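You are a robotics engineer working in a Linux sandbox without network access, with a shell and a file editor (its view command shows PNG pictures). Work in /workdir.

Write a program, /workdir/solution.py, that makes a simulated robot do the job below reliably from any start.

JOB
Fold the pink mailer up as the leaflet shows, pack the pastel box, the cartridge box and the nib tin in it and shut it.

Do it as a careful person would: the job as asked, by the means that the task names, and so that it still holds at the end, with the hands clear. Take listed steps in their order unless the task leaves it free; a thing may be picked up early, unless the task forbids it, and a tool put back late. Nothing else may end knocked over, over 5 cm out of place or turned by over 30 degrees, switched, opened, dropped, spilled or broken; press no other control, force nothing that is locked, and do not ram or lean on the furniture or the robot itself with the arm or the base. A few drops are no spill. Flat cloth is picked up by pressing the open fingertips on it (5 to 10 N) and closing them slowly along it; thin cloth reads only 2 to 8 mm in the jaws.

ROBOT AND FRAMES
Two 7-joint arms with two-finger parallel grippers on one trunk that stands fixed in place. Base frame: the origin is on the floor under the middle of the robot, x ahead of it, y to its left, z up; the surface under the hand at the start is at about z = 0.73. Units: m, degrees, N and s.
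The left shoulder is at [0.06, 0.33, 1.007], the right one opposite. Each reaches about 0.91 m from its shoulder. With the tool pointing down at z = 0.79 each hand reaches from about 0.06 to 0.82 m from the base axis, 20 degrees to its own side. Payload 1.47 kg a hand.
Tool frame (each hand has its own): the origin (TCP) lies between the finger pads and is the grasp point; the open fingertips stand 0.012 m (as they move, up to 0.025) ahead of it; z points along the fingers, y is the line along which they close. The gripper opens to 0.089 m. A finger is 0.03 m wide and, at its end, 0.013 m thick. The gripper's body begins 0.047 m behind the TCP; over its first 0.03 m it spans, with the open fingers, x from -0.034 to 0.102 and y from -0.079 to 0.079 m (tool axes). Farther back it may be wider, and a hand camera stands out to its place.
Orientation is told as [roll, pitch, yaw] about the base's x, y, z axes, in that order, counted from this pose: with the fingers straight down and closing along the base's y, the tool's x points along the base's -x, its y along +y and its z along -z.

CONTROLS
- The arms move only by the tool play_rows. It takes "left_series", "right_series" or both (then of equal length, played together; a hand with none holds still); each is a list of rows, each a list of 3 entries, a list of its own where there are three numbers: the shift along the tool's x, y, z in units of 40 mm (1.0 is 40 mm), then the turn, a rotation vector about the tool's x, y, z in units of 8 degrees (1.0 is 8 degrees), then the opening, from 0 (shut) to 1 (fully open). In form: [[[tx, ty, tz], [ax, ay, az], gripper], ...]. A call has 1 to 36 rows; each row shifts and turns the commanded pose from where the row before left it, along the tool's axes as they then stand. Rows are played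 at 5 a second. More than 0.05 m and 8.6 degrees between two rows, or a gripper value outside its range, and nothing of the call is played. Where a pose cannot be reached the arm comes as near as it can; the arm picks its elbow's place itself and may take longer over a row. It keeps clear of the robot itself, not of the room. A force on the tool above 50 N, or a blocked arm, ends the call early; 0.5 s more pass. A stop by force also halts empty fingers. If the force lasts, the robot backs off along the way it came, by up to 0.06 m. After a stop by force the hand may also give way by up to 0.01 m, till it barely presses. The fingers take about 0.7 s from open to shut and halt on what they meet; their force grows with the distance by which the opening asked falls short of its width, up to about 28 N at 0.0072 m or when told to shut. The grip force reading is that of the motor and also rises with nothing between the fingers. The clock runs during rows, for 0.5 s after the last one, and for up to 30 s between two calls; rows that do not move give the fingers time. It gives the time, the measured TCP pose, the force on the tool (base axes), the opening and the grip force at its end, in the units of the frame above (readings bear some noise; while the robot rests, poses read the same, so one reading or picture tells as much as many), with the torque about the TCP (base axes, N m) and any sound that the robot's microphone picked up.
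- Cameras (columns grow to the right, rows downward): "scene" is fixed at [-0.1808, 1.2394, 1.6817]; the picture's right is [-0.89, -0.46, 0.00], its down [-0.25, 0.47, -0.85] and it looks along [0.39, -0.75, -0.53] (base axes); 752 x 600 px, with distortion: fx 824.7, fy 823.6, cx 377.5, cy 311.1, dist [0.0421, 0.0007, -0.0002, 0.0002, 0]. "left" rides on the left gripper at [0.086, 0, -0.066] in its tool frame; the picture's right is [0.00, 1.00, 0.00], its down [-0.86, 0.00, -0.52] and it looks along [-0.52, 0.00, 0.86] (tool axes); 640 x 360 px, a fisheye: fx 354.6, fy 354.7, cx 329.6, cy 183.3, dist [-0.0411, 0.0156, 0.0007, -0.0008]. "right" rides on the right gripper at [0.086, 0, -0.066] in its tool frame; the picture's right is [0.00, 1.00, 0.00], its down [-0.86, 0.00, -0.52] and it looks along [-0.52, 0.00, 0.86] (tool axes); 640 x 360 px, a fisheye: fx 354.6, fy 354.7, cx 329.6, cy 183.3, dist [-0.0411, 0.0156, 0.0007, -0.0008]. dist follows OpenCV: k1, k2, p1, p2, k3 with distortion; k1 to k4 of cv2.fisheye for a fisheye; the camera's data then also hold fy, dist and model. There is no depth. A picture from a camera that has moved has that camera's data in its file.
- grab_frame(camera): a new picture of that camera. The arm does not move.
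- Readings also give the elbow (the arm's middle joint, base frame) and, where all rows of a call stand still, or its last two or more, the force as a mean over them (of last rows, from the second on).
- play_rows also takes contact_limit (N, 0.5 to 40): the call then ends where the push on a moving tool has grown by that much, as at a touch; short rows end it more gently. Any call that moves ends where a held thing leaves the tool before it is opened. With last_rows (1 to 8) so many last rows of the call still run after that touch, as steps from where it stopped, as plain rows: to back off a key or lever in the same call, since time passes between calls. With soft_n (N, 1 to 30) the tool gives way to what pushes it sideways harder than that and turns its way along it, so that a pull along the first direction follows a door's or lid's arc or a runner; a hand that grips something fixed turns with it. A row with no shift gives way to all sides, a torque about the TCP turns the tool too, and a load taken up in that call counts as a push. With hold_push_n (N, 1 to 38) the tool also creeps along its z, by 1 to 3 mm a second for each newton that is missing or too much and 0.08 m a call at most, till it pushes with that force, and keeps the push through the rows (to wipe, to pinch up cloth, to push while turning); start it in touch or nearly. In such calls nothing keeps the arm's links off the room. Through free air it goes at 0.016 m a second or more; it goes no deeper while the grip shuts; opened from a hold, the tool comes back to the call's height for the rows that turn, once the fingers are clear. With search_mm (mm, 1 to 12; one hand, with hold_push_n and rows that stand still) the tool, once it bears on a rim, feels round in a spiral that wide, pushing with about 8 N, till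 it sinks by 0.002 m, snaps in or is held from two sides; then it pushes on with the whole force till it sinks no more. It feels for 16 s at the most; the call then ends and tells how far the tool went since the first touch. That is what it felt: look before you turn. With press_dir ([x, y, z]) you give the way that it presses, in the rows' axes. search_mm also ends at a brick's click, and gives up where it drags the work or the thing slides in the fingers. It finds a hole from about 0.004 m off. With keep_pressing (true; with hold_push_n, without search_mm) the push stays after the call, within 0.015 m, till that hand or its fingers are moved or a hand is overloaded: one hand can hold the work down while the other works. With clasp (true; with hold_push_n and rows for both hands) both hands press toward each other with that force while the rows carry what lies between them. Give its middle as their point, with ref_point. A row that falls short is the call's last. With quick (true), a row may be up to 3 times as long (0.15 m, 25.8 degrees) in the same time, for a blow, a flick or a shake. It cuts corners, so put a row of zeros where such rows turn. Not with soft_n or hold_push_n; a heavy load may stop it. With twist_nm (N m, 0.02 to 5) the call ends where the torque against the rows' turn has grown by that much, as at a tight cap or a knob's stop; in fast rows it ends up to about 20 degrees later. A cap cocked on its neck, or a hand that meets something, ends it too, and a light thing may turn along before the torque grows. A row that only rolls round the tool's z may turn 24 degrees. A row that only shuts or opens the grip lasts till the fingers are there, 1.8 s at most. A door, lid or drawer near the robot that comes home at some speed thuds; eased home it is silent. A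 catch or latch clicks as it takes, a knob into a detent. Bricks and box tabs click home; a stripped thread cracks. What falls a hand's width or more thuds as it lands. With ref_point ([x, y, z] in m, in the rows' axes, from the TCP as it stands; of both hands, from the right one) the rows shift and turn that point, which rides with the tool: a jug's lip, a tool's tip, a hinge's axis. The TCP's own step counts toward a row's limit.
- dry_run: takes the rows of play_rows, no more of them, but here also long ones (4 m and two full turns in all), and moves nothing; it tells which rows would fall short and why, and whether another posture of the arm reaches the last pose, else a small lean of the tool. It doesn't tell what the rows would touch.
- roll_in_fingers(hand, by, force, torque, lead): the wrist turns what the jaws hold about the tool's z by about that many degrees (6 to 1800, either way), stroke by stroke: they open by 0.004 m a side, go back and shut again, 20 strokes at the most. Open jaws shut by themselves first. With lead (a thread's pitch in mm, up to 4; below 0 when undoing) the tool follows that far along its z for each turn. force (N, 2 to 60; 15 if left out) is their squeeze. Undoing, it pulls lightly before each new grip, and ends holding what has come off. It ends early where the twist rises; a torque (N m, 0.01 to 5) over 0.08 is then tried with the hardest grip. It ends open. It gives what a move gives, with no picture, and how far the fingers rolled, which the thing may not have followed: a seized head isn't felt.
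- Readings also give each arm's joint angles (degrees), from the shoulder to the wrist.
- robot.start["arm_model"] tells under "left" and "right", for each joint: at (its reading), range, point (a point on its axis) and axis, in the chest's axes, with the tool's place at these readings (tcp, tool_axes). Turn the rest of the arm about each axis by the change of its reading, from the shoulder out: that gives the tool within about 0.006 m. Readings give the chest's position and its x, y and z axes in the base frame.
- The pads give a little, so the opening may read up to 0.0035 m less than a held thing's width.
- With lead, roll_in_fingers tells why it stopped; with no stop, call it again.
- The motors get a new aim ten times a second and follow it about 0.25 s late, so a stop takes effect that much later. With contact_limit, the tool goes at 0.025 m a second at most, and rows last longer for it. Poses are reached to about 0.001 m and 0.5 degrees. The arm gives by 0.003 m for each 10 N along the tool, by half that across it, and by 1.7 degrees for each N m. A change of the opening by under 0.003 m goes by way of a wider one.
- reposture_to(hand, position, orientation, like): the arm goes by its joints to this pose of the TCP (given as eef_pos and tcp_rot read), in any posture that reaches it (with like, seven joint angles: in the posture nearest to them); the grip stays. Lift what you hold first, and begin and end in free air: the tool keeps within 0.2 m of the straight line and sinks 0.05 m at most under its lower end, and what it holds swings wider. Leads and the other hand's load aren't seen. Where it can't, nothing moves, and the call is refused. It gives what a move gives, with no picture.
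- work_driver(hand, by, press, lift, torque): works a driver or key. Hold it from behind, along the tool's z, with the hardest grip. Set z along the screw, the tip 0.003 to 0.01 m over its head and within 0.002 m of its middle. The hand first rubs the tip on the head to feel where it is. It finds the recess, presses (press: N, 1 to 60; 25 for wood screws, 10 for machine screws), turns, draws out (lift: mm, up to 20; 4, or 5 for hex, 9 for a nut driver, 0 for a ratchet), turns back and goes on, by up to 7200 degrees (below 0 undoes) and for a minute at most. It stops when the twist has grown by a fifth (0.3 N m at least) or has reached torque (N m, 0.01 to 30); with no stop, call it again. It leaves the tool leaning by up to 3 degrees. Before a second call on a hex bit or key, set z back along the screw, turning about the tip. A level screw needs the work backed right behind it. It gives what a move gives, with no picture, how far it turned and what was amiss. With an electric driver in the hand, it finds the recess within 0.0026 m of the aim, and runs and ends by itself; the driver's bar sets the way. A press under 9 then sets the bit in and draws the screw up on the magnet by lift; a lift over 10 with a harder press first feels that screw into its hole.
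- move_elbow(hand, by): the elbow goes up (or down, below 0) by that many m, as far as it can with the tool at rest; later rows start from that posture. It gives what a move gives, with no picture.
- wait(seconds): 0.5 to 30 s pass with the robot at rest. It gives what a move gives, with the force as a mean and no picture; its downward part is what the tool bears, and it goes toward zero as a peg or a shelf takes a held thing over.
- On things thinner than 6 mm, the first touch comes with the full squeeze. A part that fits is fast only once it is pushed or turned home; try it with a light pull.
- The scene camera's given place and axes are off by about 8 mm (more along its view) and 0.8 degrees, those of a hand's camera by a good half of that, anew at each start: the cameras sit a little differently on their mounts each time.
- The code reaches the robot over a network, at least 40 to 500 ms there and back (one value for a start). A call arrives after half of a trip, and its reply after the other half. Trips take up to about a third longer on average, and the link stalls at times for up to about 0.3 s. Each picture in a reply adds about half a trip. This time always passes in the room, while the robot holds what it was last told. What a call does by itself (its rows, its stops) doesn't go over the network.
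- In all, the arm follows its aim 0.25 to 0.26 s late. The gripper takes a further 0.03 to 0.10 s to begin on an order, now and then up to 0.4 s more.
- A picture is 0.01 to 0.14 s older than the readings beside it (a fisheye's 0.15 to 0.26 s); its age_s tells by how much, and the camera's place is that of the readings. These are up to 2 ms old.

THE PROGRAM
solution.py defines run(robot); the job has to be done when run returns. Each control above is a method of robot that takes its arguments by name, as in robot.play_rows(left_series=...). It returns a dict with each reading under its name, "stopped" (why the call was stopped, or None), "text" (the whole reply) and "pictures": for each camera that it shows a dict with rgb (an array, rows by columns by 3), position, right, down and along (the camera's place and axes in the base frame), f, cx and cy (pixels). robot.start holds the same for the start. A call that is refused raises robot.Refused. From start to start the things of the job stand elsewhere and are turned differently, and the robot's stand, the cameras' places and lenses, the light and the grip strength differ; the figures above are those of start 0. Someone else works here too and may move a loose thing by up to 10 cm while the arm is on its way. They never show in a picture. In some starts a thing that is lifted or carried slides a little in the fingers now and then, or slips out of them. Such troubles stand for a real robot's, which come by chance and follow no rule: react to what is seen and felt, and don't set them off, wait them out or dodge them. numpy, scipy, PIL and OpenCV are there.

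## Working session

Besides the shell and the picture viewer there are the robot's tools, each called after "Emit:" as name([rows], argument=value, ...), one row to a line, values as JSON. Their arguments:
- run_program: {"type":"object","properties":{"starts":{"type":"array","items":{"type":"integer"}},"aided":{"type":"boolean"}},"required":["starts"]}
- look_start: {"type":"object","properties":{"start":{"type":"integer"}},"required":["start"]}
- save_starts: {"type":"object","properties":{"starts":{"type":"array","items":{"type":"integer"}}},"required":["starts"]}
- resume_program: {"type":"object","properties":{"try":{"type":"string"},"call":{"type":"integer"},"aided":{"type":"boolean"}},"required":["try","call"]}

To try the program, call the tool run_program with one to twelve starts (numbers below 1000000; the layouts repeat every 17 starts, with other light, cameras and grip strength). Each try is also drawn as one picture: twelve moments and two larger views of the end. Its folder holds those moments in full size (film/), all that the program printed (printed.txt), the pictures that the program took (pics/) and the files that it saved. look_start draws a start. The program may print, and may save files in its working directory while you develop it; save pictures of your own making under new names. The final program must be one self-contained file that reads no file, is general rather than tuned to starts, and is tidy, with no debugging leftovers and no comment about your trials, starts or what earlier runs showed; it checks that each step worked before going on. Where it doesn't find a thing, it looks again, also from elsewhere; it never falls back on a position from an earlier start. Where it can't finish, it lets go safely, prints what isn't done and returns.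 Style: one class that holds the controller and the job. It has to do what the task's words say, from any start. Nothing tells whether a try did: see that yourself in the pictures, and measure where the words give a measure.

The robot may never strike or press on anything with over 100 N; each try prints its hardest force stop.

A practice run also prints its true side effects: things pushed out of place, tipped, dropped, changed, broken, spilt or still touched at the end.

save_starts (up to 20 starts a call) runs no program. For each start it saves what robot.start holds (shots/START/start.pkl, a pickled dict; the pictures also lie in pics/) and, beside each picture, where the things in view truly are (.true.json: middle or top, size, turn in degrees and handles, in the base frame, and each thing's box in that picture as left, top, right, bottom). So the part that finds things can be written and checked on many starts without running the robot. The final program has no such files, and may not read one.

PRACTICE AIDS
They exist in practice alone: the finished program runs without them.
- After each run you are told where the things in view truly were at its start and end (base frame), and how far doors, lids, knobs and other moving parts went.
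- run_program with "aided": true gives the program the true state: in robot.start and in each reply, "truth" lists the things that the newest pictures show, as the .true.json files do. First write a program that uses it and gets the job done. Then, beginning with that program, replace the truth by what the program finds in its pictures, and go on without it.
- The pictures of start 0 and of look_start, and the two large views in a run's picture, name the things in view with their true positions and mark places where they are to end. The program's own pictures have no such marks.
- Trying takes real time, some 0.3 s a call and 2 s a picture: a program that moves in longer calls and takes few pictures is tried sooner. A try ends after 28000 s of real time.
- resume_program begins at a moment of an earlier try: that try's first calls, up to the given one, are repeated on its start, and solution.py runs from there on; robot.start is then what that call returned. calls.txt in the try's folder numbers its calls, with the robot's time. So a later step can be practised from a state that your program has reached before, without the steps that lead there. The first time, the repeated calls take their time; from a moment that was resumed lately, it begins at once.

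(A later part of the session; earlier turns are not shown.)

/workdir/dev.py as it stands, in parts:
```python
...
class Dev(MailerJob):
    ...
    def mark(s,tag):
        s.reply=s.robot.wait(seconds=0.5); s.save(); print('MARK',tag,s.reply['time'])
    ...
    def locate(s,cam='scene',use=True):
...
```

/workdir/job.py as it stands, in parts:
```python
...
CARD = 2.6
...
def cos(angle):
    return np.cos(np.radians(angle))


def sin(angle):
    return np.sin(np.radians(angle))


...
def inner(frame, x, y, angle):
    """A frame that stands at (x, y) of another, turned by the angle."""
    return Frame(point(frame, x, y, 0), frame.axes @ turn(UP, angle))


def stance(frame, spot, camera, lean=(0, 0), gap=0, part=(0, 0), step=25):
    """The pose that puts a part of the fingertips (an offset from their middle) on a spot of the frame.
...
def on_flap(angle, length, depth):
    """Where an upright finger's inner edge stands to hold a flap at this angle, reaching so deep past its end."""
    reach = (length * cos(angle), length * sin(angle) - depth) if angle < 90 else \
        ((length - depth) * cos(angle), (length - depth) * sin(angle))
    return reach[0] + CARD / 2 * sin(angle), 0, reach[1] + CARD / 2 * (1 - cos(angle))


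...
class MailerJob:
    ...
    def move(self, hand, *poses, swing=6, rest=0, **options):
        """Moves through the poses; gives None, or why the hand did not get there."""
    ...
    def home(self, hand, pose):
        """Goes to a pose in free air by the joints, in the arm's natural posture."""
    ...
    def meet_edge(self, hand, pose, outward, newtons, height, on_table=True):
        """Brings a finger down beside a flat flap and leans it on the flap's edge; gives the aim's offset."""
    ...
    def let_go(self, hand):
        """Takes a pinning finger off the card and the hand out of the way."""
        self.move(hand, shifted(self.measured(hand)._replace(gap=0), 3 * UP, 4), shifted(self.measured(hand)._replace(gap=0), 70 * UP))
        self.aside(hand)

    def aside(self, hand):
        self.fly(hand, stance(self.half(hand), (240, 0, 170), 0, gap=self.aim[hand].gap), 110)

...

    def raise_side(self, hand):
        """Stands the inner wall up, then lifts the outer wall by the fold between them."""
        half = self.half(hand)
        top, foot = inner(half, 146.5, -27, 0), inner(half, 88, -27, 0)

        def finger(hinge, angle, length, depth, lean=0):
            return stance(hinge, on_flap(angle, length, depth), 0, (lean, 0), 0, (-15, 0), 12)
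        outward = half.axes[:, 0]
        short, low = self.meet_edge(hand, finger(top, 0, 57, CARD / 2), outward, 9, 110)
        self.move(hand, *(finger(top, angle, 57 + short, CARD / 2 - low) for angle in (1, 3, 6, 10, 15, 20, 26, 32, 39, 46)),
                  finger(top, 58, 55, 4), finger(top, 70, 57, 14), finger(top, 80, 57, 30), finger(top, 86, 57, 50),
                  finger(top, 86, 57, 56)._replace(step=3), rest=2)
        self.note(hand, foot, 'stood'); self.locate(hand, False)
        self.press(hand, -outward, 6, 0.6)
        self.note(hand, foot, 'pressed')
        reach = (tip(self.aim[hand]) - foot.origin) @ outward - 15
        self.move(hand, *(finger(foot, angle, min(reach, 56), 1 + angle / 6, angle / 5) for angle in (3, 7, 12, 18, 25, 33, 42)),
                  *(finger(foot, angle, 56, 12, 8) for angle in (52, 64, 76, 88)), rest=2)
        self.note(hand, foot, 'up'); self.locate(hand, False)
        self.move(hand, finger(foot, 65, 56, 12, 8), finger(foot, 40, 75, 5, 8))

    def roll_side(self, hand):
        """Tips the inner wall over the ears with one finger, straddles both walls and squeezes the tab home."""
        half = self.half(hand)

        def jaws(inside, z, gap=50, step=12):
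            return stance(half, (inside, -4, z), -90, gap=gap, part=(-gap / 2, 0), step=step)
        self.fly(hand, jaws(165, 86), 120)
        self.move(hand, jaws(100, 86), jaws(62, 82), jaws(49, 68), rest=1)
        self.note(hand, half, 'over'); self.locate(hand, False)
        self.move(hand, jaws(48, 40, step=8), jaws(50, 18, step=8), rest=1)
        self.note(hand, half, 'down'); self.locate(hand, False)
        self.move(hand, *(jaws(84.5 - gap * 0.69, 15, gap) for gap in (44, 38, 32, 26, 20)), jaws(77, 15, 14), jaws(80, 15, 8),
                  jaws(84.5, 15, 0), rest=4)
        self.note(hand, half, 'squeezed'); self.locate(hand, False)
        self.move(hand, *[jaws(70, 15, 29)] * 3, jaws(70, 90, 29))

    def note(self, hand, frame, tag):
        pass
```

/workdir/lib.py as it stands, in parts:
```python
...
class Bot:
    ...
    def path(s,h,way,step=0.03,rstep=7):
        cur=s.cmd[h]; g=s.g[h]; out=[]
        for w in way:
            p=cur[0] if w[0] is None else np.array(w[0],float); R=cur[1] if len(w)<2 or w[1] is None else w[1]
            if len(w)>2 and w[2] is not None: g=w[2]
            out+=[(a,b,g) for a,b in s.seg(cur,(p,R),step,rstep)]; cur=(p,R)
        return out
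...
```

View /workdir/v/b.png

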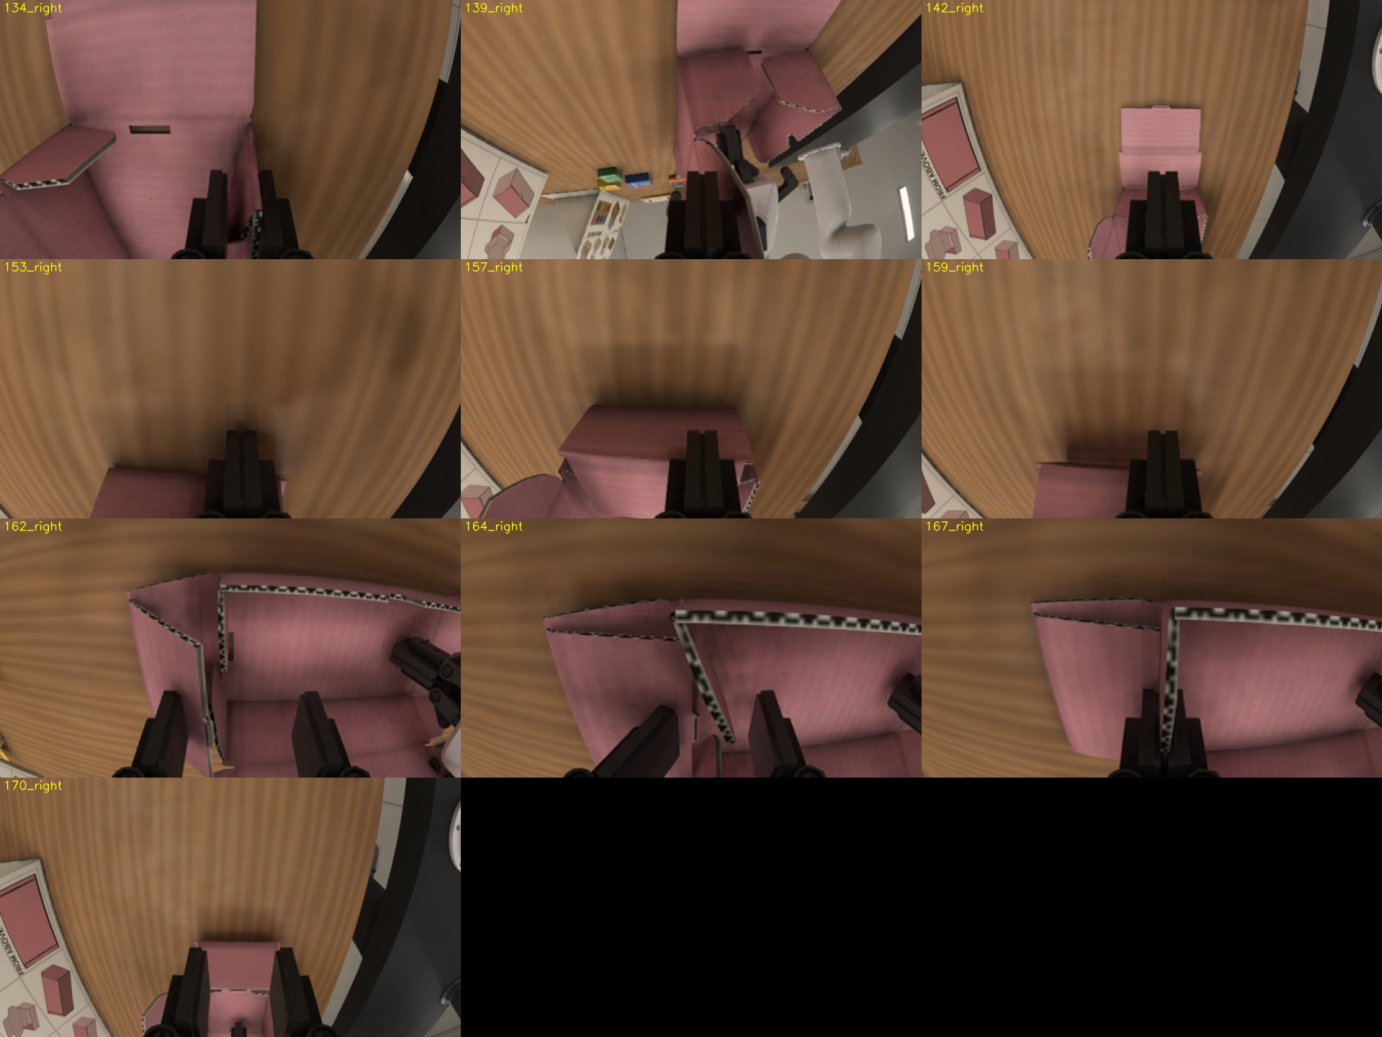

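```bash
cd /workdir && python - <<'E'
s=open('job.py').read()
a=s.index('    def raise_side(self'); b=s.index('    def note(')
s=s[:a]+'''    def raise_side(self, hand):
        """Stands the inner wall up, then pushes on it so that the outer wall rises and it lies over the ears."""
        half = self.half(hand)
        top, foot = inner(half, 146.5, -8, 0), inner(half, 88, -8, 0)

        def finger(hinge, spot, lean=13):
            return stance(hinge, spot, -90, (lean, 0), 0, (-6.8, 0), 12)

        def carrying(angle):
            along, above = np.interp(angle, (0, 50, 88), (58, 63, 68)), np.interp(angle, (0, 50, 88), (21, 24, 32))
            spot = along * cos(angle) - above * sin(angle), 0, along * sin(angle) + above * cos(angle) + CARD / 2
            return finger(foot, spot, np.interp(angle, (40, 88), (13, 0)))
        short, low = self.meet_edge(hand, finger(top, on_flap(0, 59, CARD / 2)), half.axes[:, 0], 9, 110)
        self.move(hand, *(finger(top, on_flap(angle, 59 + short, CARD / 2 - low)) for angle in (1, 3, 6, 10, 15, 20, 26, 32, 39, 46)),
                  *(finger(top, on_flap(*stop)) for stop in ((58, 56, 4), (70, 57, 14), (78, 57, 28))), carrying(0), rest=1)
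        self.note(hand, foot, 'stood'); self.locate(hand, False)
        self.move(hand, *(carrying(angle) for angle in (4, 9, 15, 22, 30, 40)), rest=1)
        self.note(hand, foot, '40'); self.locate(hand, False)
        self.move(hand, *(carrying(angle) for angle in (50, 60, 70, 80, 88)), rest=1)
        self.note(hand, foot, 'up'); self.locate(hand, False)

    def roll_side(self, hand):
        """Straddles the fold, presses the inner wall down with one finger and squeezes its tab home."""
        half = self.half(hand)

        def jaws(inside, outside, z, step=8):
            return stance(half, ((inside + outside) / 2, -8, z), -90, gap=outside - inside, step=step)
        self.move(hand, *(jaws(63, outside, 70) for outside in (73, 83, 93, 103, 113)), jaws(62, 113, 46), rest=1)
        self.note(hand, half, 'over'); self.locate(hand, False)
        self.move(hand, jaws(62, 103, 45), jaws(62, 93, 44), jaws(62, 93, 17), rest=1)
        self.note(hand, half, 'down'); self.locate(hand, False)
        self.move(hand, jaws(66, 91, 17), jaws(70, 90, 17), jaws(74, 90, 17), jaws(78, 89, 17), jaws(84.5, 84.5, 17), rest=4)
        self.note(hand, half, 'squeezed'); self.locate(hand, False)
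        self.move(hand, *[jaws(70, 99, 17)] * 3, jaws(70, 99, 90, 20))

'''+s[b:]
open('job.py','w').write(s)
E
cat > solution.py <<'E'
import sys; sys.path.insert(0,'/workdir')
from dev import *
def run(robot):
    s=Dev(robot); h='right'; s.locate(h)
    s.raise_side(h)
    s.roll_side(h); s.locate(h); s.aside(h)
    s.let_go('left'); s.locate()
E
```

```text
(no output)
```

Emit:
resume_program(try="057_start0", call=107, aided=true)

```text
start 0: the program ran to its end; ended at 312 s after 27 calls; force stops 0; side effects: none; picture: runs/058_start0/film.png
truly, at the start (base frame, m): pink mailer middle [0.336, -0.126, 0.731], turned -103.0 degrees; pastel box middle [0.499, 0.161, 0.739], turned -111.0 degrees; pink mailer inside top [0.34, -0.126, 0.733], turned -103.0 degrees; cartridge box middle [0.599, 0.105, 0.738], turned -114.0 degrees; nib tin middle [0.302, 0.188, 0.738], turned -58.0 degrees; pink mailer tuck flap middle [0.553, -0.175, 0.731], turned to -0.0 degrees (shut 90.0, open 0.0); pink mailer lid middle [0.484, -0.159, 0.731], turned to -0.0 degrees (shut 90.0, open 0.0); pink mailer right lid wing middle [0.463, -0.254, 0.731], turned to 0.0 degrees (shut 90.0, open 0.0); pink mailer left lid wing middle [0.506, -0.065, 0.731], turned to 0.0 degrees (shut 90.0, open 0.0); pink mailer back wall middle [0.411, -0.143, 0.731], turned to -0.0 degrees (shut 90.0, open 0.0); mailer leaflet middle [0.752, -0.064, 0.863], turned -92.0 degrees; pink mailer right back ear middle [0.386, -0.246, 0.731], turned to 0.0 degrees (shut 90.0, open 0.0); pink mailer left back ear middle [0.433, -0.039, 0.731], turned to 0.0 degrees (shut 90.0, open 0.0); teal art marker cap middle [0.42, 0.289, 0.74], turned 82.0 degrees; yellow art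 marker cap middle [0.328, 0.286, 0.74], turned 102.0 degrees; pink mailer right outer wall middle [0.31, -0.239, 0.731], turned to -0.0 degrees (shut 90.0, open 0.0)
truly, at the end (base frame, m): pink mailer middle [0.388, -0.025, 0.731], turned -90.0 degrees; pastel box middle [0.521, 0.301, 0.739], turned -90.0 degrees; pink mailer inside top [0.392, -0.025, 0.733], turned -90.0 degrees; cartridge box middle [0.59, 0.299, 0.738], turned -90.0 degrees; nib tin middle [0.56, 0.201, 0.738], turned -90.0 degrees; pink mailer left lid wing middle [0.454, 0.072, 0.833], turned to -1.2 degrees (shut 90.0, open 0.0); pink mailer right lid wing middle [0.455, -0.121, 0.833], turned to 1.1 degrees (shut 90.0, open 0.0); pink mailer left inner wall middle [0.387, 0.152, 0.732], turned to 0.1 degrees (shut 90.0, open 0.0); teal art marker cap middle [0.42, 0.289, 0.74], turned 82.0 degrees; pink mailer right inner wall middle [0.389, -0.202, 0.732], turned to -0.0 degrees (shut 90.0, open 0.0); yellow art marker cap middle [0.328, 0.286, 0.74], turned 102.0 degrees; pink mailer left wall top middle [0.387, 0.122, 0.732], turned to -0.2 degrees (shut 90.0, open 0.0); pink mailer right wall top middle [0.389, -0.172, 0.732], turned to -0.0 degrees (shut 90.0, open 0.0); pink mailer left back ear middle [0.444, 0.081, 0.757], turned to -9.0 degrees (shut 90.0, open 0.0); pink mailer left front ear middle [0.331, 0.08, 0.757], turned to -8.5 degrees (shut 90.0, open 0.0); pink mailer left outer wall middle [0.387, 0.091, 0.732], turned to 0.1 degrees (shut 90.0, open 0.0)
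truly, parts that move: pink mailer tuck flap turns from 90 (shut) to 0 (open) degrees: -0 at the start, -0 to 0.1 on the way, 0.1 at the end; pink mailer lid turns from 90 (shut) to 0 (open) degrees: -0 at the start, -0 to 0.2 on the way, 0.1 at the end; pink mailer right lid wing turns from 90 (shut) to 0 (open) degrees: 0 at the start, 0 to 12 on the way, 1.1 at the end; pink mailer left lid wing turns from 90 (shut) to 0 (open) degrees: 0 at the start, -10.1 to 0.3 on the way, -1.2 at the end; pink mailer back wall turns from 90 (shut) to 0 (open) degrees: -0 at the start, -0 to 91.1 on the way, 80.3 at the end; pink mailer right back ear turns from 90 (shut) to 0 (open) degrees: 0 at the start, 0 to 162.3 on the way, 85.5 at the end; pink mailer left back ear turns from 90 (shut) to 0 (open) degrees: 0 at the start, -9.1 to 0 on the way, -9 at the end; pink mailer right outer wall turns from 90 (shut) to 0 (open) degrees: -0 at the start, -0 to 0.6 on the way, 0 at the end
restored 1.0
   at [388. -25.] -89.8 tilt 0 t=260 bw=82 fw=82 lbe=-9 lfe=-8 rbe=86 rfe=91
   preload r tip [-14.3   2.5 -18.2] err [1.4 2.6 2.4] gap 0.0/22 F [4.2 0.8 8.1]
   stood r tip [64.9  2.2 23.1] err [0.3 2.2 2.3] gap 0.0/23 F [-0.2  0.4 -0.1]
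   at [388.2 -25. ] -89.8 tilt 0 t=283 bw=82 fw=82 lbe=-9 lfe=-8 rbe=86 rfe=91
   40 r tip [38.5  0.9 58.6] err [-0.6  0.9  1.1] gap 0.0/22 F [ 0.1 -0.6 -0.4]
   at [388.2 -25. ] -89.8 tilt 0 t=286 bw=82 fw=82 lbe=-9 lfe=-8 rbe=85 rfe=91
   up r tip [-24.3   1.9  70.8] err [-1.4  1.9  0.4] gap 0.0/22 F [-0.6 -0.5  0.2]
   at [388.2 -25. ] -89.8 tilt 0 t=290 bw=82 fw=82 lbe=-9 lfe=-8 rbe=85 rfe=91
   over r tip [87.2 -7.1 46. ] err [-0.2  0.9  0. ] gap 50.8/0 F [0.5 0.6 0.5]
   at [388.2 -25. ] -89.8 tilt 0 t=293 bw=82 fw=82 lbe=-9 lfe=-8 rbe=85 rfe=91
   down r tip [77.2 -7.4 16.8] err [-0.3  0.7 -0.3] gap 31.1/0 F [-0.6 -0.6 -0.7]
   at [388.2 -25. ] -89.8 tilt 0 t=296 bw=82 fw=82 lbe=-9 lfe=-8 rbe=85 rfe=91
   squeezed r tip [84.7 -6.7 18.2] err [0.2 1.4 1.5] gap 3.1/25 F [ 1.7 -1.9  1.1]
   at [388.2 -25. ] -89.8 tilt 0 t=299 bw=80 fw=82 lbe=-9 lfe=-8 rbe=90 rfe=90
   at [388. -25.] -90.0 tilt 0 t=302 bw=80 fw=82 lbe=-9 lfe=-8 rbe=86 rfe=90
   at [387.7 -25. ] -89.8 tilt 0 t=312 lbe=-9 lfe=-8 (bw~80)
```

```bash
cd /workdir && grep '^r' runs/058_start0/log.txt | head -10 | cut -c1-90; python - <<'E'
import json,glob
f=sorted(glob.glob('/workdir/runs/058_start0/pics/*right.json'))
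print(f[:3]); print(open('/workdir/runs/058_start0/printed.txt').read()[:200])
E
```

```text
r t=266.1 aim=[ 380.7 -250.6  771. ] err=[-0.  -0.8  1.5] F=[ 0.2  0.9 -0.6] gap=0.0 q=[90
r t=268.8 aim=[ 380.4 -250.7  750. ] err=[0.7 0.4 5.3] F=[-7.8 -1.5 23.7] gap=0.0 q=[104, 
r t=271.1 aim=[ 380.4 -239.7  750. ] err=[ 3.4 -4.5  5. ] F=[ -3.9 -12.1  20.9] gap=0.0 q=
r t=272.5 aim=[ 380.4 -241.4  751. ] err=[ 3.5 -2.3  4.1] F=[-2.5 -6.1 15.6] gap=0.0 q=[10
r t=274.0 aim=[ 380.4 -239.8  752. ] err=[ 3.8 -2.6  3.1] F=[-1.6 -7.1 11.8] gap=0.0 q=[10
r t=275.4 aim=[ 380.4 -238.8  753. ] err=[ 3.3 -0.   2.2] F=[ 0.5 -3.9  7.2] gap=0.0 q=[10
r t=277.1 aim=[ 380.4 -235.9  753.7] err=[ 2.5 -0.6  2.3] F=[ 1.4 -2.5  5.5] gap=0.0 q=[10
r t=278.8 aim=[ 380.4 -232.3  754.2] err=[ 2.6 -1.4  2.4] F=[ 0.8 -4.2  8.1] gap=0.0 q=[10
r t=283.0 aim=[ 380.5 -183.1  774.6] err=[ 2.2 -0.3  2.3] F=[ 0.4  0.2 -0.1] gap=0.0 q=[10
r t=285.8 aim=[ 380.4 -157.6  811.3] err=[0.9 0.6 1.1] F=[-0.6 -0.1 -0.4] gap=0.0 q=[97, -
['/workdir/runs/058_start0/pics/147_right.json', '/workdir/runs/058_start0/pics/158_right.json', '/workdir/runs/058_start0/pics/161_right.json']
restored 1.0
   at [388. -25.] -89.8 tilt 0 t=260 bw=82 fw=82 lbe=-9 lfe=-8 rbe=86 rfe=91
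   preload r tip [-14.3   2.5 -18.2] err [1.4 2.6 2.4] gap 0.0/22 F [4.2 0.8 8.1]
   stood r tip [64.9  2.2 23
```

```bash
cd /workdir && python - <<'E'
s=open('job.py').read()
s=s.replace("""        def finger(hinge, spot, lean=13):
            return stance(hinge, spot, -90, (lean, 0), 0, (-6.8, 0), 12)
""","""        def finger(hinge, spot, lean=0):
            return stance(hinge, spot, 0, (lean, 0), 0, (-15, 0), 12)
""")
s=s.replace("return finger(foot, spot, np.interp(angle, (40, 88), (13, 0)))","return finger(foot, spot, np.interp(angle, (40, 88), (6, 0)))")
s=s.replace("*(finger(top, on_flap(*stop)) for stop in ((58, 56, 4), (70, 57, 14), (78, 57, 28)))","*(finger(top, on_flap(*stop), 4) for stop in ((58, 56, 4), (70, 57, 14), (80, 57, 28)))")
s=s.replace("""        self.move(hand, *(jaws(63, outside, 70) for outside in (73, 83, 93, 103, 113)), jaws(62, 113, 46), rest=1)
""","""        self.move(hand, *(stance(half, (56 + 15 * cos(angle) + 6.8 * sin(angle), -8, 70), -angle) for angle in range(15, 91, 15)),
                  swing=15.5, quick=True)
        self.note(hand, half, 'turned'); self.locate(hand, False)
        self.move(hand, *(jaws(63, outside, 70) for outside in (73, 83, 93, 103, 113)), jaws(62, 113, 46), rest=1)
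""")
open('job.py','w').write(s)
E
```

```text
(no output)
```

Emit:
resume_program(try="057_start0", call=107, aided=true)

```text
start 0: the program ran to its end; ended at 310 s after 27 calls; force stops 0; side effects: none; picture: runs/059_start0/film.png
truly, at the start (base frame, m): pink mailer middle [0.336, -0.126, 0.731], turned -103.0 degrees; pastel box middle [0.499, 0.161, 0.739], turned -111.0 degrees; pink mailer inside top [0.34, -0.126, 0.733], turned -103.0 degrees; cartridge box middle [0.599, 0.105, 0.738], turned -114.0 degrees; nib tin middle [0.302, 0.188, 0.738], turned -58.0 degrees; pink mailer tuck flap middle [0.553, -0.175, 0.731], turned to -0.0 degrees (shut 90.0, open 0.0); pink mailer lid middle [0.484, -0.159, 0.731], turned to -0.0 degrees (shut 90.0, open 0.0); pink mailer right lid wing middle [0.463, -0.254, 0.731], turned to 0.0 degrees (shut 90.0, open 0.0); pink mailer left lid wing middle [0.506, -0.065, 0.731], turned to 0.0 degrees (shut 90.0, open 0.0); pink mailer back wall middle [0.411, -0.143, 0.731], turned to -0.0 degrees (shut 90.0, open 0.0); mailer leaflet middle [0.752, -0.064, 0.863], turned -92.0 degrees; pink mailer right back ear middle [0.386, -0.246, 0.731], turned to 0.0 degrees (shut 90.0, open 0.0); pink mailer left back ear middle [0.433, -0.039, 0.731], turned to 0.0 degrees (shut 90.0, open 0.0); teal art marker cap middle [0.42, 0.289, 0.74], turned 82.0 degrees; yellow art marker cap middle [0.328, 0.286, 0.74], turned 102.0 degrees; pink mailer right outer wall middle [0.31, -0.239, 0.731], turned to -0.0 degrees (shut 90.0, open 0.0)
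truly, at the end (base frame, m): pink mailer middle [0.388, -0.024, 0.731], turned -90.0 degrees; pastel box middle [0.521, 0.301, 0.739], turned -90.0 degrees; pink mailer inside top [0.392, -0.024, 0.733], turned -90.0 degrees; cartridge box middle [0.59, 0.299, 0.738], turned -90.0 degrees; nib tin middle [0.56, 0.201, 0.738], turned -90.0 degrees; pink mailer left lid wing middle [0.452, 0.073, 0.833], turned to -1.2 degrees (shut 90.0, open 0.0); pink mailer right lid wing middle [0.453, -0.121, 0.833], turned to 1.1 degrees (shut 90.0, open 0.0); pink mailer right wall top middle [0.389, -0.148, 0.778], turned to 27.8 degrees (shut 90.0, open 0.0); pink mailer right inner wall middle [0.389, -0.125, 0.793], turned to 73.8 degrees (shut 90.0, open 0.0); pink mailer left inner wall middle [0.387, 0.152, 0.732], turned to 0.1 degrees (shut 90.0, open 0.0); teal art marker cap middle [0.42, 0.289, 0.74], turned 82.0 degrees; yellow art marker cap middle [0.328, 0.286, 0.74], turned 102.0 degrees; pink mailer left wall top middle [0.387, 0.122, 0.732], turned to -0.2 degrees (shut 90.0, open 0.0); pink mailer right outer wall middle [0.389, -0.13, 0.753], turned to 51.4 degrees (shut 90.0, open 0.0); pink mailer left front ear middle [0.332, 0.081, 0.757], turned to -8.5 degrees (shut 90.0, open 0.0); pink mailer left back ear middle [0.444, 0.082, 0.757], turned to -9.0 degrees (shut 90.0, open 0.0)
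truly, parts that move: pink mailer tuck flap turns from 90 (shut) to 0 (open) degrees: -0 at the start, -0 to 0.1 on the way, 0.1 at the end; pink mailer lid turns from 90 (shut) to 0 (open) degrees: -0 at the start, -0 to 0.2 on the way, 0.1 at the end; pink mailer right lid wing turns from 90 (shut) to 0 (open) degrees: 0 at the start, 0 to 1.1 on the way, 1.1 at the end; pink mailer left lid wing turns from 90 (shut) to 0 (open) degrees: 0 at the start, -1.2 to 0 on the way, -1.2 at the end; pink mailer back wall turns from 90 (shut) to 0 (open) degrees: -0 at the start, -0 to 81.8 on the way, 81.4 at the end; pink mailer right back ear turns from 90 (shut) to 0 (open) degrees: 0 at the start, 0 to 90.1 on the way, 85.5 at the end; pink mailer left back ear turns from 90 (shut) to 0 (open) degrees: 0 at the start, -9 to 0 on the way, -9 at the end; pink mailer right outer wall turns from 90 (shut) to 0 (open) degrees: -0 at the start, -0 to 90.5 on the way, 51.4 at the end
restored 1.0
   at [388. -25.] -89.8 tilt 0 t=260 bw=82 fw=82 lbe=-9 lfe=-8 rbe=86 rfe=91
   preload r tip [  0.1   0.9 -23.1] err [2.5 1.3 0.8] gap 0.0/22 F [ 9.3 -1.   4. ]
   stood r tip [74.4  0.7 21.6] err [1.4 0.7 0.9] gap 0.0/22 F [4.1 0.4 1.9]
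   at [388.2 -24.6] -89.7 tilt 0 t=277 bw=82 fw=82 lbe=-9 lfe=-8 rbe=86 rfe=91 riw=82 row=5
   40 r tip [48.3  0.7 58.7] err [1.  0.7 1.2] gap 0.0/22 F [ 2.  -0.1  0.3]
   at [388.2 -24.6] -89.7 tilt 0 t=280 bw=82 fw=82 lbe=-9 lfe=-8 rbe=86 rfe=91 riw=70 row=46 rwt=11
   up r tip [-14.1   0.4  71.2] err [0.5 0.3 0.8] gap 0.0/22 F [ 0.7 -0.8  1.1]
   at [388.2 -24.6] -89.7 tilt 0 t=284 bw=81 fw=82 lbe=-9 lfe=-8 rbe=90 rfe=91 riw=66 row=90 rwt=10
   turned r tip [62.  -7.3 70.8] err [-0.8  0.6  0.8] gap 0.0/22 F [-1.1 -0.2  1.6]
   at [388.2 -24.6] -89.7 tilt 0 t=288 bw=81 fw=82 lbe=-9 lfe=-8 rbe=88 rfe=91 riw=76 row=84 rwt=11
   over r tip [87.5 -6.5 45.6] err [ 0.1  1.5 -0.4] gap 50.7/0 F [ 0.8 -0.8  1.2]
   at [388.2 -24.6] -89.7 tilt 0 t=291 bw=81 fw=82 lbe=-9 lfe=-8 rbe=89 rfe=91 riw=113 row=87 rwt=13
   down r tip [76.7 -7.7 19.2] err [-0.6  0.2  2.1] gap 31.7/1 F [-2.  -0.4  2.3]
   at [388.2 -24.6] -89.7 tilt 0 t=294 bw=82 fw=82 lbe=-9 lfe=-8 rbe=90 rfe=90 riw=135 row=90 rwt=16
   squeezed r tip [84.6 -7.6 17.2] err [0.1 0.5 0.8] gap 9.1/18 F [-1.4 -1.9  0.4]
   at [388.2 -24.6] -89.7 tilt 0 t=297 bw=82 fw=82 lbe=-9 lfe=-8 rbe=90 rfe=90 riw=121 row=90 rwt=58
   at [388.2 -24.6] -89.7 tilt 0 t=300 bw=82 fw=82 lbe=-9 lfe=-8 rbe=86 rfe=87 riw=74 row=52 rwt=28
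   at [388.3 -24.5] -89.8 tilt 0 t=309 lbe=-9 lfe=-8 riw=74 row=51 rwt=28 (bw~81)
```

```bash
cd /workdir && python - <<'E'
s=open('job.py').read()
a=s.index("        self.move(hand, jaws(62, 103, 45)"); b=s.index("        self.move(hand, *[jaws(70, 99, 17)]")
s=s[:a]+'''        self.move(hand, jaws(62, 103, 45), jaws(62, 93, 44), jaws(62, 93, 34), jaws(66, 91, 33), jaws(70, 90, 33),
                  jaws(74, 90, 33), jaws(78, 89, 33), jaws(81.5, 88, 33), rest=3)
        self.note(hand, half, 'squeezed'); self.locate(hand, False)
        for z in (27, 21, 15):
            self.move(hand, jaws(81.5, 88, z, 2), rest=1)
            self.note(hand, half, 'dragged'); self.locate(hand, False)
'''+s[b:]
s=s.replace("""        self.note(hand, foot, 'stood'); self.locate(hand, False)
        self.move(hand, *(carrying(angle) for angle in (4, 9, 15, 22, 30, 40)), rest=1)
        self.note(hand, foot, '40'); self.locate(hand, False)
        self.move(hand, *(carrying(angle) for angle in (50, 60, 70, 80, 88)), rest=1)
        self.note(hand, foot, 'up'); self.locate(hand, False)
""","""        self.note(hand, foot, 'stood')
        self.move(hand, *(carrying(angle) for angle in (4, 9, 15, 22, 30, 40, 50, 60, 70, 80, 88)), rest=1)
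""")
s=s.replace("""        self.note(hand, half, 'turned'); self.locate(hand, False)
""","")
open('job.py','w').write(s)
E
```

```text
(no output)
```

Emit:
resume_program(try="057_start0", call=107, aided=true)

```text
start 0: the program ran to its end; ended at 308 s after 25 calls; force stops 0; side effects: none; picture: runs/060_start0/film.png
truly, at the start (base frame, m): pink mailer middle [0.336, -0.126, 0.731], turned -103.0 degrees; pastel box middle [0.499, 0.161, 0.739], turned -111.0 degrees; pink mailer inside top [0.34, -0.126, 0.733], turned -103.0 degrees; cartridge box middle [0.599, 0.105, 0.738], turned -114.0 degrees; nib tin middle [0.302, 0.188, 0.738], turned -58.0 degrees; pink mailer tuck flap middle [0.553, -0.175, 0.731], turned to -0.0 degrees (shut 90.0, open 0.0); pink mailer lid middle [0.484, -0.159, 0.731], turned to -0.0 degrees (shut 90.0, open 0.0); pink mailer right lid wing middle [0.463, -0.254, 0.731], turned to 0.0 degrees (shut 90.0, open 0.0); pink mailer left lid wing middle [0.506, -0.065, 0.731], turned to 0.0 degrees (shut 90.0, open 0.0); pink mailer back wall middle [0.411, -0.143, 0.731], turned to -0.0 degrees (shut 90.0, open 0.0); mailer leaflet middle [0.752, -0.064, 0.863], turned -92.0 degrees; pink mailer right back ear middle [0.386, -0.246, 0.731], turned to 0.0 degrees (shut 90.0, open 0.0); pink mailer left back ear middle [0.433, -0.039, 0.731], turned to 0.0 degrees (shut 90.0, open 0.0); teal art marker cap middle [0.42, 0.289, 0.74], turned 82.0 degrees; yellow art marker cap middle [0.328, 0.286, 0.74], turned 102.0 degrees; pink mailer right outer wall middle [0.31, -0.239, 0.731], turned to -0.0 degrees (shut 90.0, open 0.0)
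truly, at the end (base frame, m): pink mailer middle [0.389, -0.025, 0.731], turned -89.0 degrees; pastel box middle [0.521, 0.301, 0.739], turned -90.0 degrees; pink mailer inside top [0.393, -0.024, 0.733], turned -89.0 degrees; cartridge box middle [0.59, 0.299, 0.738], turned -90.0 degrees; nib tin middle [0.56, 0.201, 0.738], turned -90.0 degrees; pink mailer right inner wall middle [0.391, -0.162, 0.794], turned to 57.5 degrees (shut 90.0, open 0.0); pink mailer left lid wing middle [0.453, 0.073, 0.833], turned to -1.5 degrees (shut 90.0, open 0.0); pink mailer right lid wing middle [0.456, -0.12, 0.833], turned to 1.1 degrees (shut 90.0, open 0.0); pink mailer right wall top middle [0.391, -0.161, 0.765], turned to 1.4 degrees (shut 90.0, open 0.0); pink mailer left inner wall middle [0.386, 0.152, 0.732], turned to 0.1 degrees (shut 90.0, open 0.0); teal art marker cap middle [0.42, 0.289, 0.74], turned 82.0 degrees; yellow art marker cap middle [0.328, 0.286, 0.74], turned 102.0 degrees; pink mailer left wall top middle [0.386, 0.122, 0.732], turned to -0.2 degrees (shut 90.0, open 0.0); pink mailer left back ear middle [0.443, 0.082, 0.757], turned to -9.0 degrees (shut 90.0, open 0.0); pink mailer left front ear middle [0.331, 0.08, 0.757], turned to -8.5 degrees (shut 90.0, open 0.0); pink mailer right outer wall middle [0.391, -0.136, 0.747], turned to 34.8 degrees (shut 90.0, open 0.0)
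truly, parts that move: pink mailer tuck flap turns from 90 (shut) to 0 (open) degrees: -0 at the start, -0 to 0.1 on the way, 0.1 at the end; pink mailer lid turns from 90 (shut) to 0 (open) degrees: -0 at the start, -1.3 to 0.2 on the way, -1.3 at the end; pink mailer right lid wing turns from 90 (shut) to 0 (open) degrees: 0 at the start, 0 to 1.1 on the way, 1.1 at the end; pink mailer left lid wing turns from 90 (shut) to 0 (open) degrees: 0 at the start, -1.5 to 0 on the way, -1.5 at the end; pink mailer back wall turns from 90 (shut) to 0 (open) degrees: -0 at the start, -0 to 89.4 on the way, 81.3 at the end; pink mailer right back ear turns from 90 (shut) to 0 (open) degrees: 0 at the start, 0 to 86.4 on the way, 82 at the end; pink mailer left back ear turns from 90 (shut) to 0 (open) degrees: 0 at the start, -9 to 0 on the way, -9 at the end; pink mailer right outer wall turns from 90 (shut) to 0 (open) degrees: -0 at the start, -0 to 75.2 on the way, 34.8 at the end
restored 1.0
   at [388. -25.] -89.8 tilt 0 t=260 bw=82 fw=82 lbe=-9 lfe=-8 rbe=86 rfe=91
   preload r tip [  0.3   0.9 -22.9] err [3.1 1.2 1.4] gap 0.0/22 F [ 9.7 -0.5  4.5]
   stood r tip [73.2  1.6 21.3] err [0.2 1.5 0.6] gap 0.0/22 F [3.7 0.7 1.5]
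   over r tip [86.8 -7.2 46.2] err [-0.8  0.8  0.2] gap 51.0/0 F [-0.1 -1.1 -0.1]
   at [388.2 -24.6] -89.7 tilt 0 t=286 bw=82 fw=82 lbe=-9 lfe=-8 rbe=86 rfe=91 riw=49 row=37
   squeezed r tip [85.1 -6.5 33.3] err [0.2 1.6 0.3] gap 7.5/0 F [0.4 0.5 0.9]
   at [388.2 -24.6] -89.7 tilt 0 t=290 bw=82 fw=82 lbe=-9 lfe=-8 rbe=86 rfe=91 riw=84 row=31 rwt=6
   dragged r tip [85.3 -6.9 27.4] err [0.4 1.1 0.4] gap 7.5/0 F [ 1.2 -0.3  1.8]
   at [388.2 -24.6] -89.7 tilt 0 t=292 bw=82 fw=82 lbe=-9 lfe=-8 rbe=86 rfe=91 riw=91 row=26 rwt=7
   dragged r tip [84.6 -8.4 22.5] err [-0.3 -0.3  1.5] gap 7.5/0 F [ 0.5 -3.9  4.3]
   at [388.2 -24.6] -89.7 tilt 0 t=294 bw=86 fw=82 lbe=-9 lfe=-8 rbe=86 rfe=91 riw=98 row=23 rwt=8
   dragged r tip [84.7 -8.3 16. ] err [-0.2 -0.1  1. ] gap 7.5/0 F [ 1.  -2.7  4. ]
   at [389.  -24.6] -89.3 tilt 0 t=296 bw=89 fw=82 lbe=-9 lfe=-8 rbe=86 rfe=91 riw=105 row=19 rwt=8
   at [389.  -24.5] -89.2 tilt 0 t=299 bw=81 fw=82 lbe=-9 lfe=-8 rbe=82 rfe=91 riw=58
   at [388.8 -25. ] -89.1 tilt 0 t=308 lbe=-9 lfe=-8 riw=58 row=35 (bw~81)
```

```bash
cd /workdir && python - <<'E'
s=open('job.py').read()
a=s.index('    def raise_side(self'); b=s.index('    def note(')
s=s[:a]+'''    def raise_side(self, hand):
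        """Stands the inner wall up, then pushes on it so that the outer wall rises too."""
        half = self.half(hand)
        top, foot = inner(half, 146.5, -8, 0), inner(half, 88, -8, 0)

        def finger(hinge, spot, lean=0):
            return stance(hinge, spot, 0, (lean, 0), 0, (-15, 0), 12)

        def carrying(angle):
            along, above = np.interp(angle, (0, 50, 88), (58, 62, 64)), np.interp(angle, (0, 50, 88), (19, 21, 24))
            return finger(foot, (along * cos(angle) - above * sin(angle), 0, along * sin(angle) + above * cos(angle) + CARD / 2), 6)
        short, low = self.meet_edge(hand, finger(top, on_flap(0, 59, CARD / 2)), half.axes[:, 0], 9, 110)
        self.move(hand, *(finger(top, on_flap(angle, 59 + short, CARD / 2 - low)) for angle in (1, 3, 6, 10, 15, 20, 26, 32, 39, 46)),
                  *(finger(top, on_flap(*stop), 4) for stop in ((58, 56, 4), (70, 57, 14), (80, 57, 28))), carrying(0), rest=1)
        self.note(hand, foot, 'stood')
        self.move(hand, *(carrying(angle) for angle in (4, 9, 15, 22, 30, 38, 46, 54, 62, 70, 78)), rest=1)
        self.note(hand, foot, 'up'); self.locate(hand, False)
        self.move(hand, *(finger(half, (x, -8, 68), 6)._replace(step=20) for x in (110, 165)))
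        self.locate(hand, False)

    def roll_side(self, hand):
        """Straddles the fold, so that one finger presses the inner wall down while the other lifts the outer wall."""
        half = self.half(hand)

        def jaws(outside, z, gap, lean=0, step=10):
            return stance(half, (outside, -8, z), -90, (lean, 0), gap, (gap / 2, 0), step)
        self.move(hand, jaws(190, 40, 40, 50, 40), swing=20, quick=True)
        self.move(hand, jaws(165, 34, 40, 50), jaws(104, 35, 40, 48), rest=1)
        self.note(hand, half, 'S1'); self.locate(hand, False)
        self.move(hand, jaws(97, 42, 38, 28), jaws(91, 43, 33, 8), jaws(91, 34, 29), rest=1)
        self.note(hand, half, 'over'); self.locate(hand, False)
        self.move(hand, *(jaws(90, 33, gap) for gap in (24, 20, 16, 12)), jaws(88, 33, 6.5), rest=3)
        self.note(hand, half, 'squeezed'); self.locate(hand, False)
        for z in (27, 21, 15):
            self.move(hand, jaws(88, z, 6.5, step=2), rest=1)
            self.note(hand, half, 'dragged'); self.locate(hand, False)
        self.move(hand, *[jaws(99, 17, 29)] * 3, jaws(99, 90, 29, step=20))

'''+s[b:]
open('job.py','w').write(s)
E
```

```text
(no output)
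```

Emit:
resume_program(try="057_start0", call=107, aided=true)

```text
start 0: the program ran to its end; ended at 314 s after 30 calls; force stops 0; side effects: none; picture: runs/061_start0/film.png
truly, at the start (base frame, m): pink mailer middle [0.336, -0.126, 0.731], turned -103.0 degrees; pastel box middle [0.499, 0.161, 0.739], turned -111.0 degrees; pink mailer inside top [0.34, -0.126, 0.733], turned -103.0 degrees; cartridge box middle [0.599, 0.105, 0.738], turned -114.0 degrees; nib tin middle [0.302, 0.188, 0.738], turned -58.0 degrees; pink mailer tuck flap middle [0.553, -0.175, 0.731], turned to -0.0 degrees (shut 90.0, open 0.0); pink mailer lid middle [0.484, -0.159, 0.731], turned to -0.0 degrees (shut 90.0, open 0.0); pink mailer right lid wing middle [0.463, -0.254, 0.731], turned to 0.0 degrees (shut 90.0, open 0.0); pink mailer left lid wing middle [0.506, -0.065, 0.731], turned to 0.0 degrees (shut 90.0, open 0.0); pink mailer back wall middle [0.411, -0.143, 0.731], turned to -0.0 degrees (shut 90.0, open 0.0); mailer leaflet middle [0.752, -0.064, 0.863], turned -92.0 degrees; pink mailer right back ear middle [0.386, -0.246, 0.731], turned to 0.0 degrees (shut 90.0, open 0.0); pink mailer left back ear middle [0.433, -0.039, 0.731], turned to 0.0 degrees (shut 90.0, open 0.0); teal art marker cap middle [0.42, 0.289, 0.74], turned 82.0 degrees; yellow art marker cap middle [0.328, 0.286, 0.74], turned 102.0 degrees; pink mailer right outer wall middle [0.31, -0.239, 0.731], turned to -0.0 degrees (shut 90.0, open 0.0)
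truly, at the end (base frame, m): pink mailer middle [0.389, -0.024, 0.731], turned -90.0 degrees; pastel box middle [0.521, 0.301, 0.739], turned -90.0 degrees; pink mailer inside top [0.393, -0.024, 0.733], turned -90.0 degrees; cartridge box middle [0.59, 0.299, 0.738], turned -90.0 degrees; nib tin middle [0.56, 0.201, 0.738], turned -90.0 degrees; pink mailer right lid wing middle [0.453, -0.121, 0.833], turned to 1.1 degrees (shut 90.0, open 0.0); pink mailer left lid wing middle [0.452, 0.073, 0.833], turned to -1.2 degrees (shut 90.0, open 0.0); pink mailer right wall top middle [0.39, -0.147, 0.778], turned to 32.3 degrees (shut 90.0, open 0.0); pink mailer right inner wall middle [0.389, -0.123, 0.791], turned to 74.2 degrees (shut 90.0, open 0.0); pink mailer left inner wall middle [0.387, 0.152, 0.732], turned to 0.1 degrees (shut 90.0, open 0.0); teal art marker cap middle [0.42, 0.289, 0.74], turned 82.0 degrees; yellow art marker cap middle [0.328, 0.286, 0.74], turned 102.0 degrees; pink mailer left wall top middle [0.387, 0.122, 0.732], turned to -0.2 degrees (shut 90.0, open 0.0); pink mailer right outer wall middle [0.389, -0.13, 0.753], turned to 51.8 degrees (shut 90.0, open 0.0); pink mailer left front ear middle [0.332, 0.081, 0.757], turned to -8.5 degrees (shut 90.0, open 0.0); pink mailer left back ear middle [0.444, 0.082, 0.757], turned to -9.0 degrees (shut 90.0, open 0.0)
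truly, parts that move: pink mailer tuck flap turns from 90 (shut) to 0 (open) degrees: -0 at the start, -0 to 0.1 on the way, 0.1 at the end; pink mailer lid turns from 90 (shut) to 0 (open) degrees: -0 at the start, -0 to 0.2 on the way, 0.1 at the end; pink mailer right lid wing turns from 90 (shut) to 0 (open) degrees: 0 at the start, 0 to 1.1 on the way, 1.1 at the end; pink mailer left lid wing turns from 90 (shut) to 0 (open) degrees: 0 at the start, -1.2 to 0 on the way, -1.2 at the end; pink mailer back wall turns from 90 (shut) to 0 (open) degrees: -0 at the start, -0 to 81.6 on the way, 81.4 at the end; pink mailer right back ear turns from 90 (shut) to 0 (open) degrees: 0 at the start, 0 to 90 on the way, 85.5 at the end; pink mailer left back ear turns from 90 (shut) to 0 (open) degrees: 0 at the start, -9 to 0 on the way, -9 at the end; pink mailer right outer wall turns from 90 (shut) to 0 (open) degrees: -0 at the start, -0 to 90.5 on the way, 51.8 at the end
restored 1.0
   at [388. -25.] -89.8 tilt 0 t=260 bw=82 fw=82 lbe=-9 lfe=-8 rbe=86 rfe=91
   preload r tip [  0.1   1.  -23.1] err [2.7 1.3 1.2] gap 0.0/22 F [ 9.8 -0.7  4.3]
   stood r tip [73.2  1.4 18.6] err [ 0.1  1.4 -0.1] gap 0.0/22 F [4.1 0.3 1.3]
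   up r tip [ 4.5  1.8 67.4] err [-0.9  1.8  0.8] gap 0.0/22 F [0.9 0.5 0.4]
   at [388.2 -24.6] -89.7 tilt 0 t=279 bw=82 fw=82 lbe=-9 lfe=-8 rbe=86 rfe=91 riw=93 row=61 rwt=9
   at [388.2 -24.6] -89.7 tilt 0 t=281 bw=82 fw=82 lbe=-9 lfe=-8 rfe=91 riw=52 row=29
   S1 r tip [90.1 -7.4 50.9] err [-0.6  0.5  1.1] gap 40.1/1 F [0.7 0.1 0.9]
   at [388.2 -24.6] -89.7 tilt 0 t=287 bw=82 fw=82 lbe=-9 lfe=-8 rbe=85 rfe=91 riw=91 row=71 rwt=9
   over r tip [75.6 -8.4 35.1] err [-0.9 -0.4  1. ] gap 29.6/1 F [0.5 0.9 1.2]
   at [388.2 -24.6] -89.7 tilt 0 t=292 bw=81 fw=82 lbe=-9 lfe=-8 rbe=89 rfe=91 riw=128 row=89 rwt=9
   squeezed r tip [80.9 -8.5 34.5] err [-3.8 -0.4  1.7] gap 15.9/19 F [-3.4 -2.9  5. ]
   at [388.2 -24.6] -89.7 tilt 0 t=295 bw=81 fw=82 lbe=-9 lfe=-8 rbe=90 rfe=90 riw=130 row=90 rwt=30
   dragged r tip [83.9 -8.  31.8] err [-1.   0.1  4.9] gap 10.2/13 F [ 3.3 -6.3 15.6]
   at [388.8 -24.6] -89.7 tilt 0 t=298 bw=82 fw=82 lbe=-9 lfe=-8 rbe=90 rfe=90 riw=122 row=90 rwt=55
   dragged r tip [84.5 -6.8 25.6] err [-0.4  1.2  4.7] gap 9.1/10 F [ 2.7 -0.5 12.3]
   at [388.8 -24.6] -89.7 tilt 0 t=300 bw=82 fw=82 lbe=-9 lfe=-8 rbe=90 rfe=90 riw=119 row=90 rwt=60
   dragged r tip [84.4 -5.7 20.3] err [-0.5  2.3  5.4] gap 9.1/10 F [ 4.4 -2.6 13.2]
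   at [388.8 -24.6] -89.7 tilt 0 t=302 bw=82 fw=82 lbe=-9 lfe=-8 rbe=90 rfe=90 riw=119 row=90 rwt=60
   at [388.8 -24.6] -89.7 tilt 0 t=305 bw=81 fw=82 lbe=-9 lfe=-8 rbe=86 rfe=88 riw=74 row=52 rwt=32
   at [389.  -24.5] -90.0 tilt 0 t=314 lbe=-9 lfe=-8 riw=74 row=52 rwt=32 (bw~82)
```

```bash
cd /workdir && python - <<'E'
s=open('job.py').read()
a=s.index('    def roll_side(self'); b=s.index('    def note(')
s=s[:a]+'''    def roll_side(self, hand):
        """Straddles the fold, so that one finger presses the inner wall down while the other lifts the outer wall."""
        half = self.half(hand)

        def jaws(outside, z, gap, lean=0, step=10):
            return stance(half, (outside, -8, z), -90, (lean, 0), gap, (gap / 2, 0), step)

        def slanted(outside, z, gap, step=10):
            return stance(half, (outside, 26, z), -90, (0, -35), gap, (gap / 2, 0), step)
        self.move(hand, jaws(190, 40, 40, 50, 40), swing=20, quick=True)
        self.move(hand, jaws(165, 34, 40, 50), jaws(104, 35, 40, 48), jaws(97, 42, 38, 28), jaws(91, 43, 33, 8), jaws(91, 34, 29),
                  slanted(91, 29, 29), rest=1)
        self.note(hand, half, 'over'); self.locate(hand, False)
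        self.move(hand, *(slanted(90, 27, gap) for gap in (24, 20, 16, 12)), slanted(87.5, 27, 6), rest=3)
        self.note(hand, half, 'squeezed'); self.locate(hand, False)
        for z in (22, 18, 14, 11):
            self.move(hand, slanted(88, z, 7, step=2), rest=1)
            self.note(hand, half, 'pressed'); self.locate(hand, False)
        self.move(hand, *[slanted(99, 25, 29)] * 3, slanted(99, 90, 29, step=20))

'''+s[b:]
s=s.replace("""        self.note(hand, foot, 'up'); self.locate(hand, False)
        self.move(hand, *(finger(half, (x, -8, 68), 6)._replace(step=20) for x in (110, 165)))
        self.locate(hand, False)
""","""        self.move(hand, *(finger(half, (x, -8, 68), 6)._replace(step=20) for x in (110, 165)))
""")
open('job.py','w').write(s)
E
cat > solution.py <<'E'
import sys; sys.path.insert(0,'/workdir')
from dev import *
def run(robot):
    s=Dev(robot); h='right'; s.locate(h)
    s.raise_side(h); s.locate(h,False); s.mark('raised')
    s.roll_side(h); s.locate(h); s.aside(h)
    s.let_go('left'); s.locate(); s.mark('right done')
E
```

```text
(no output)
```

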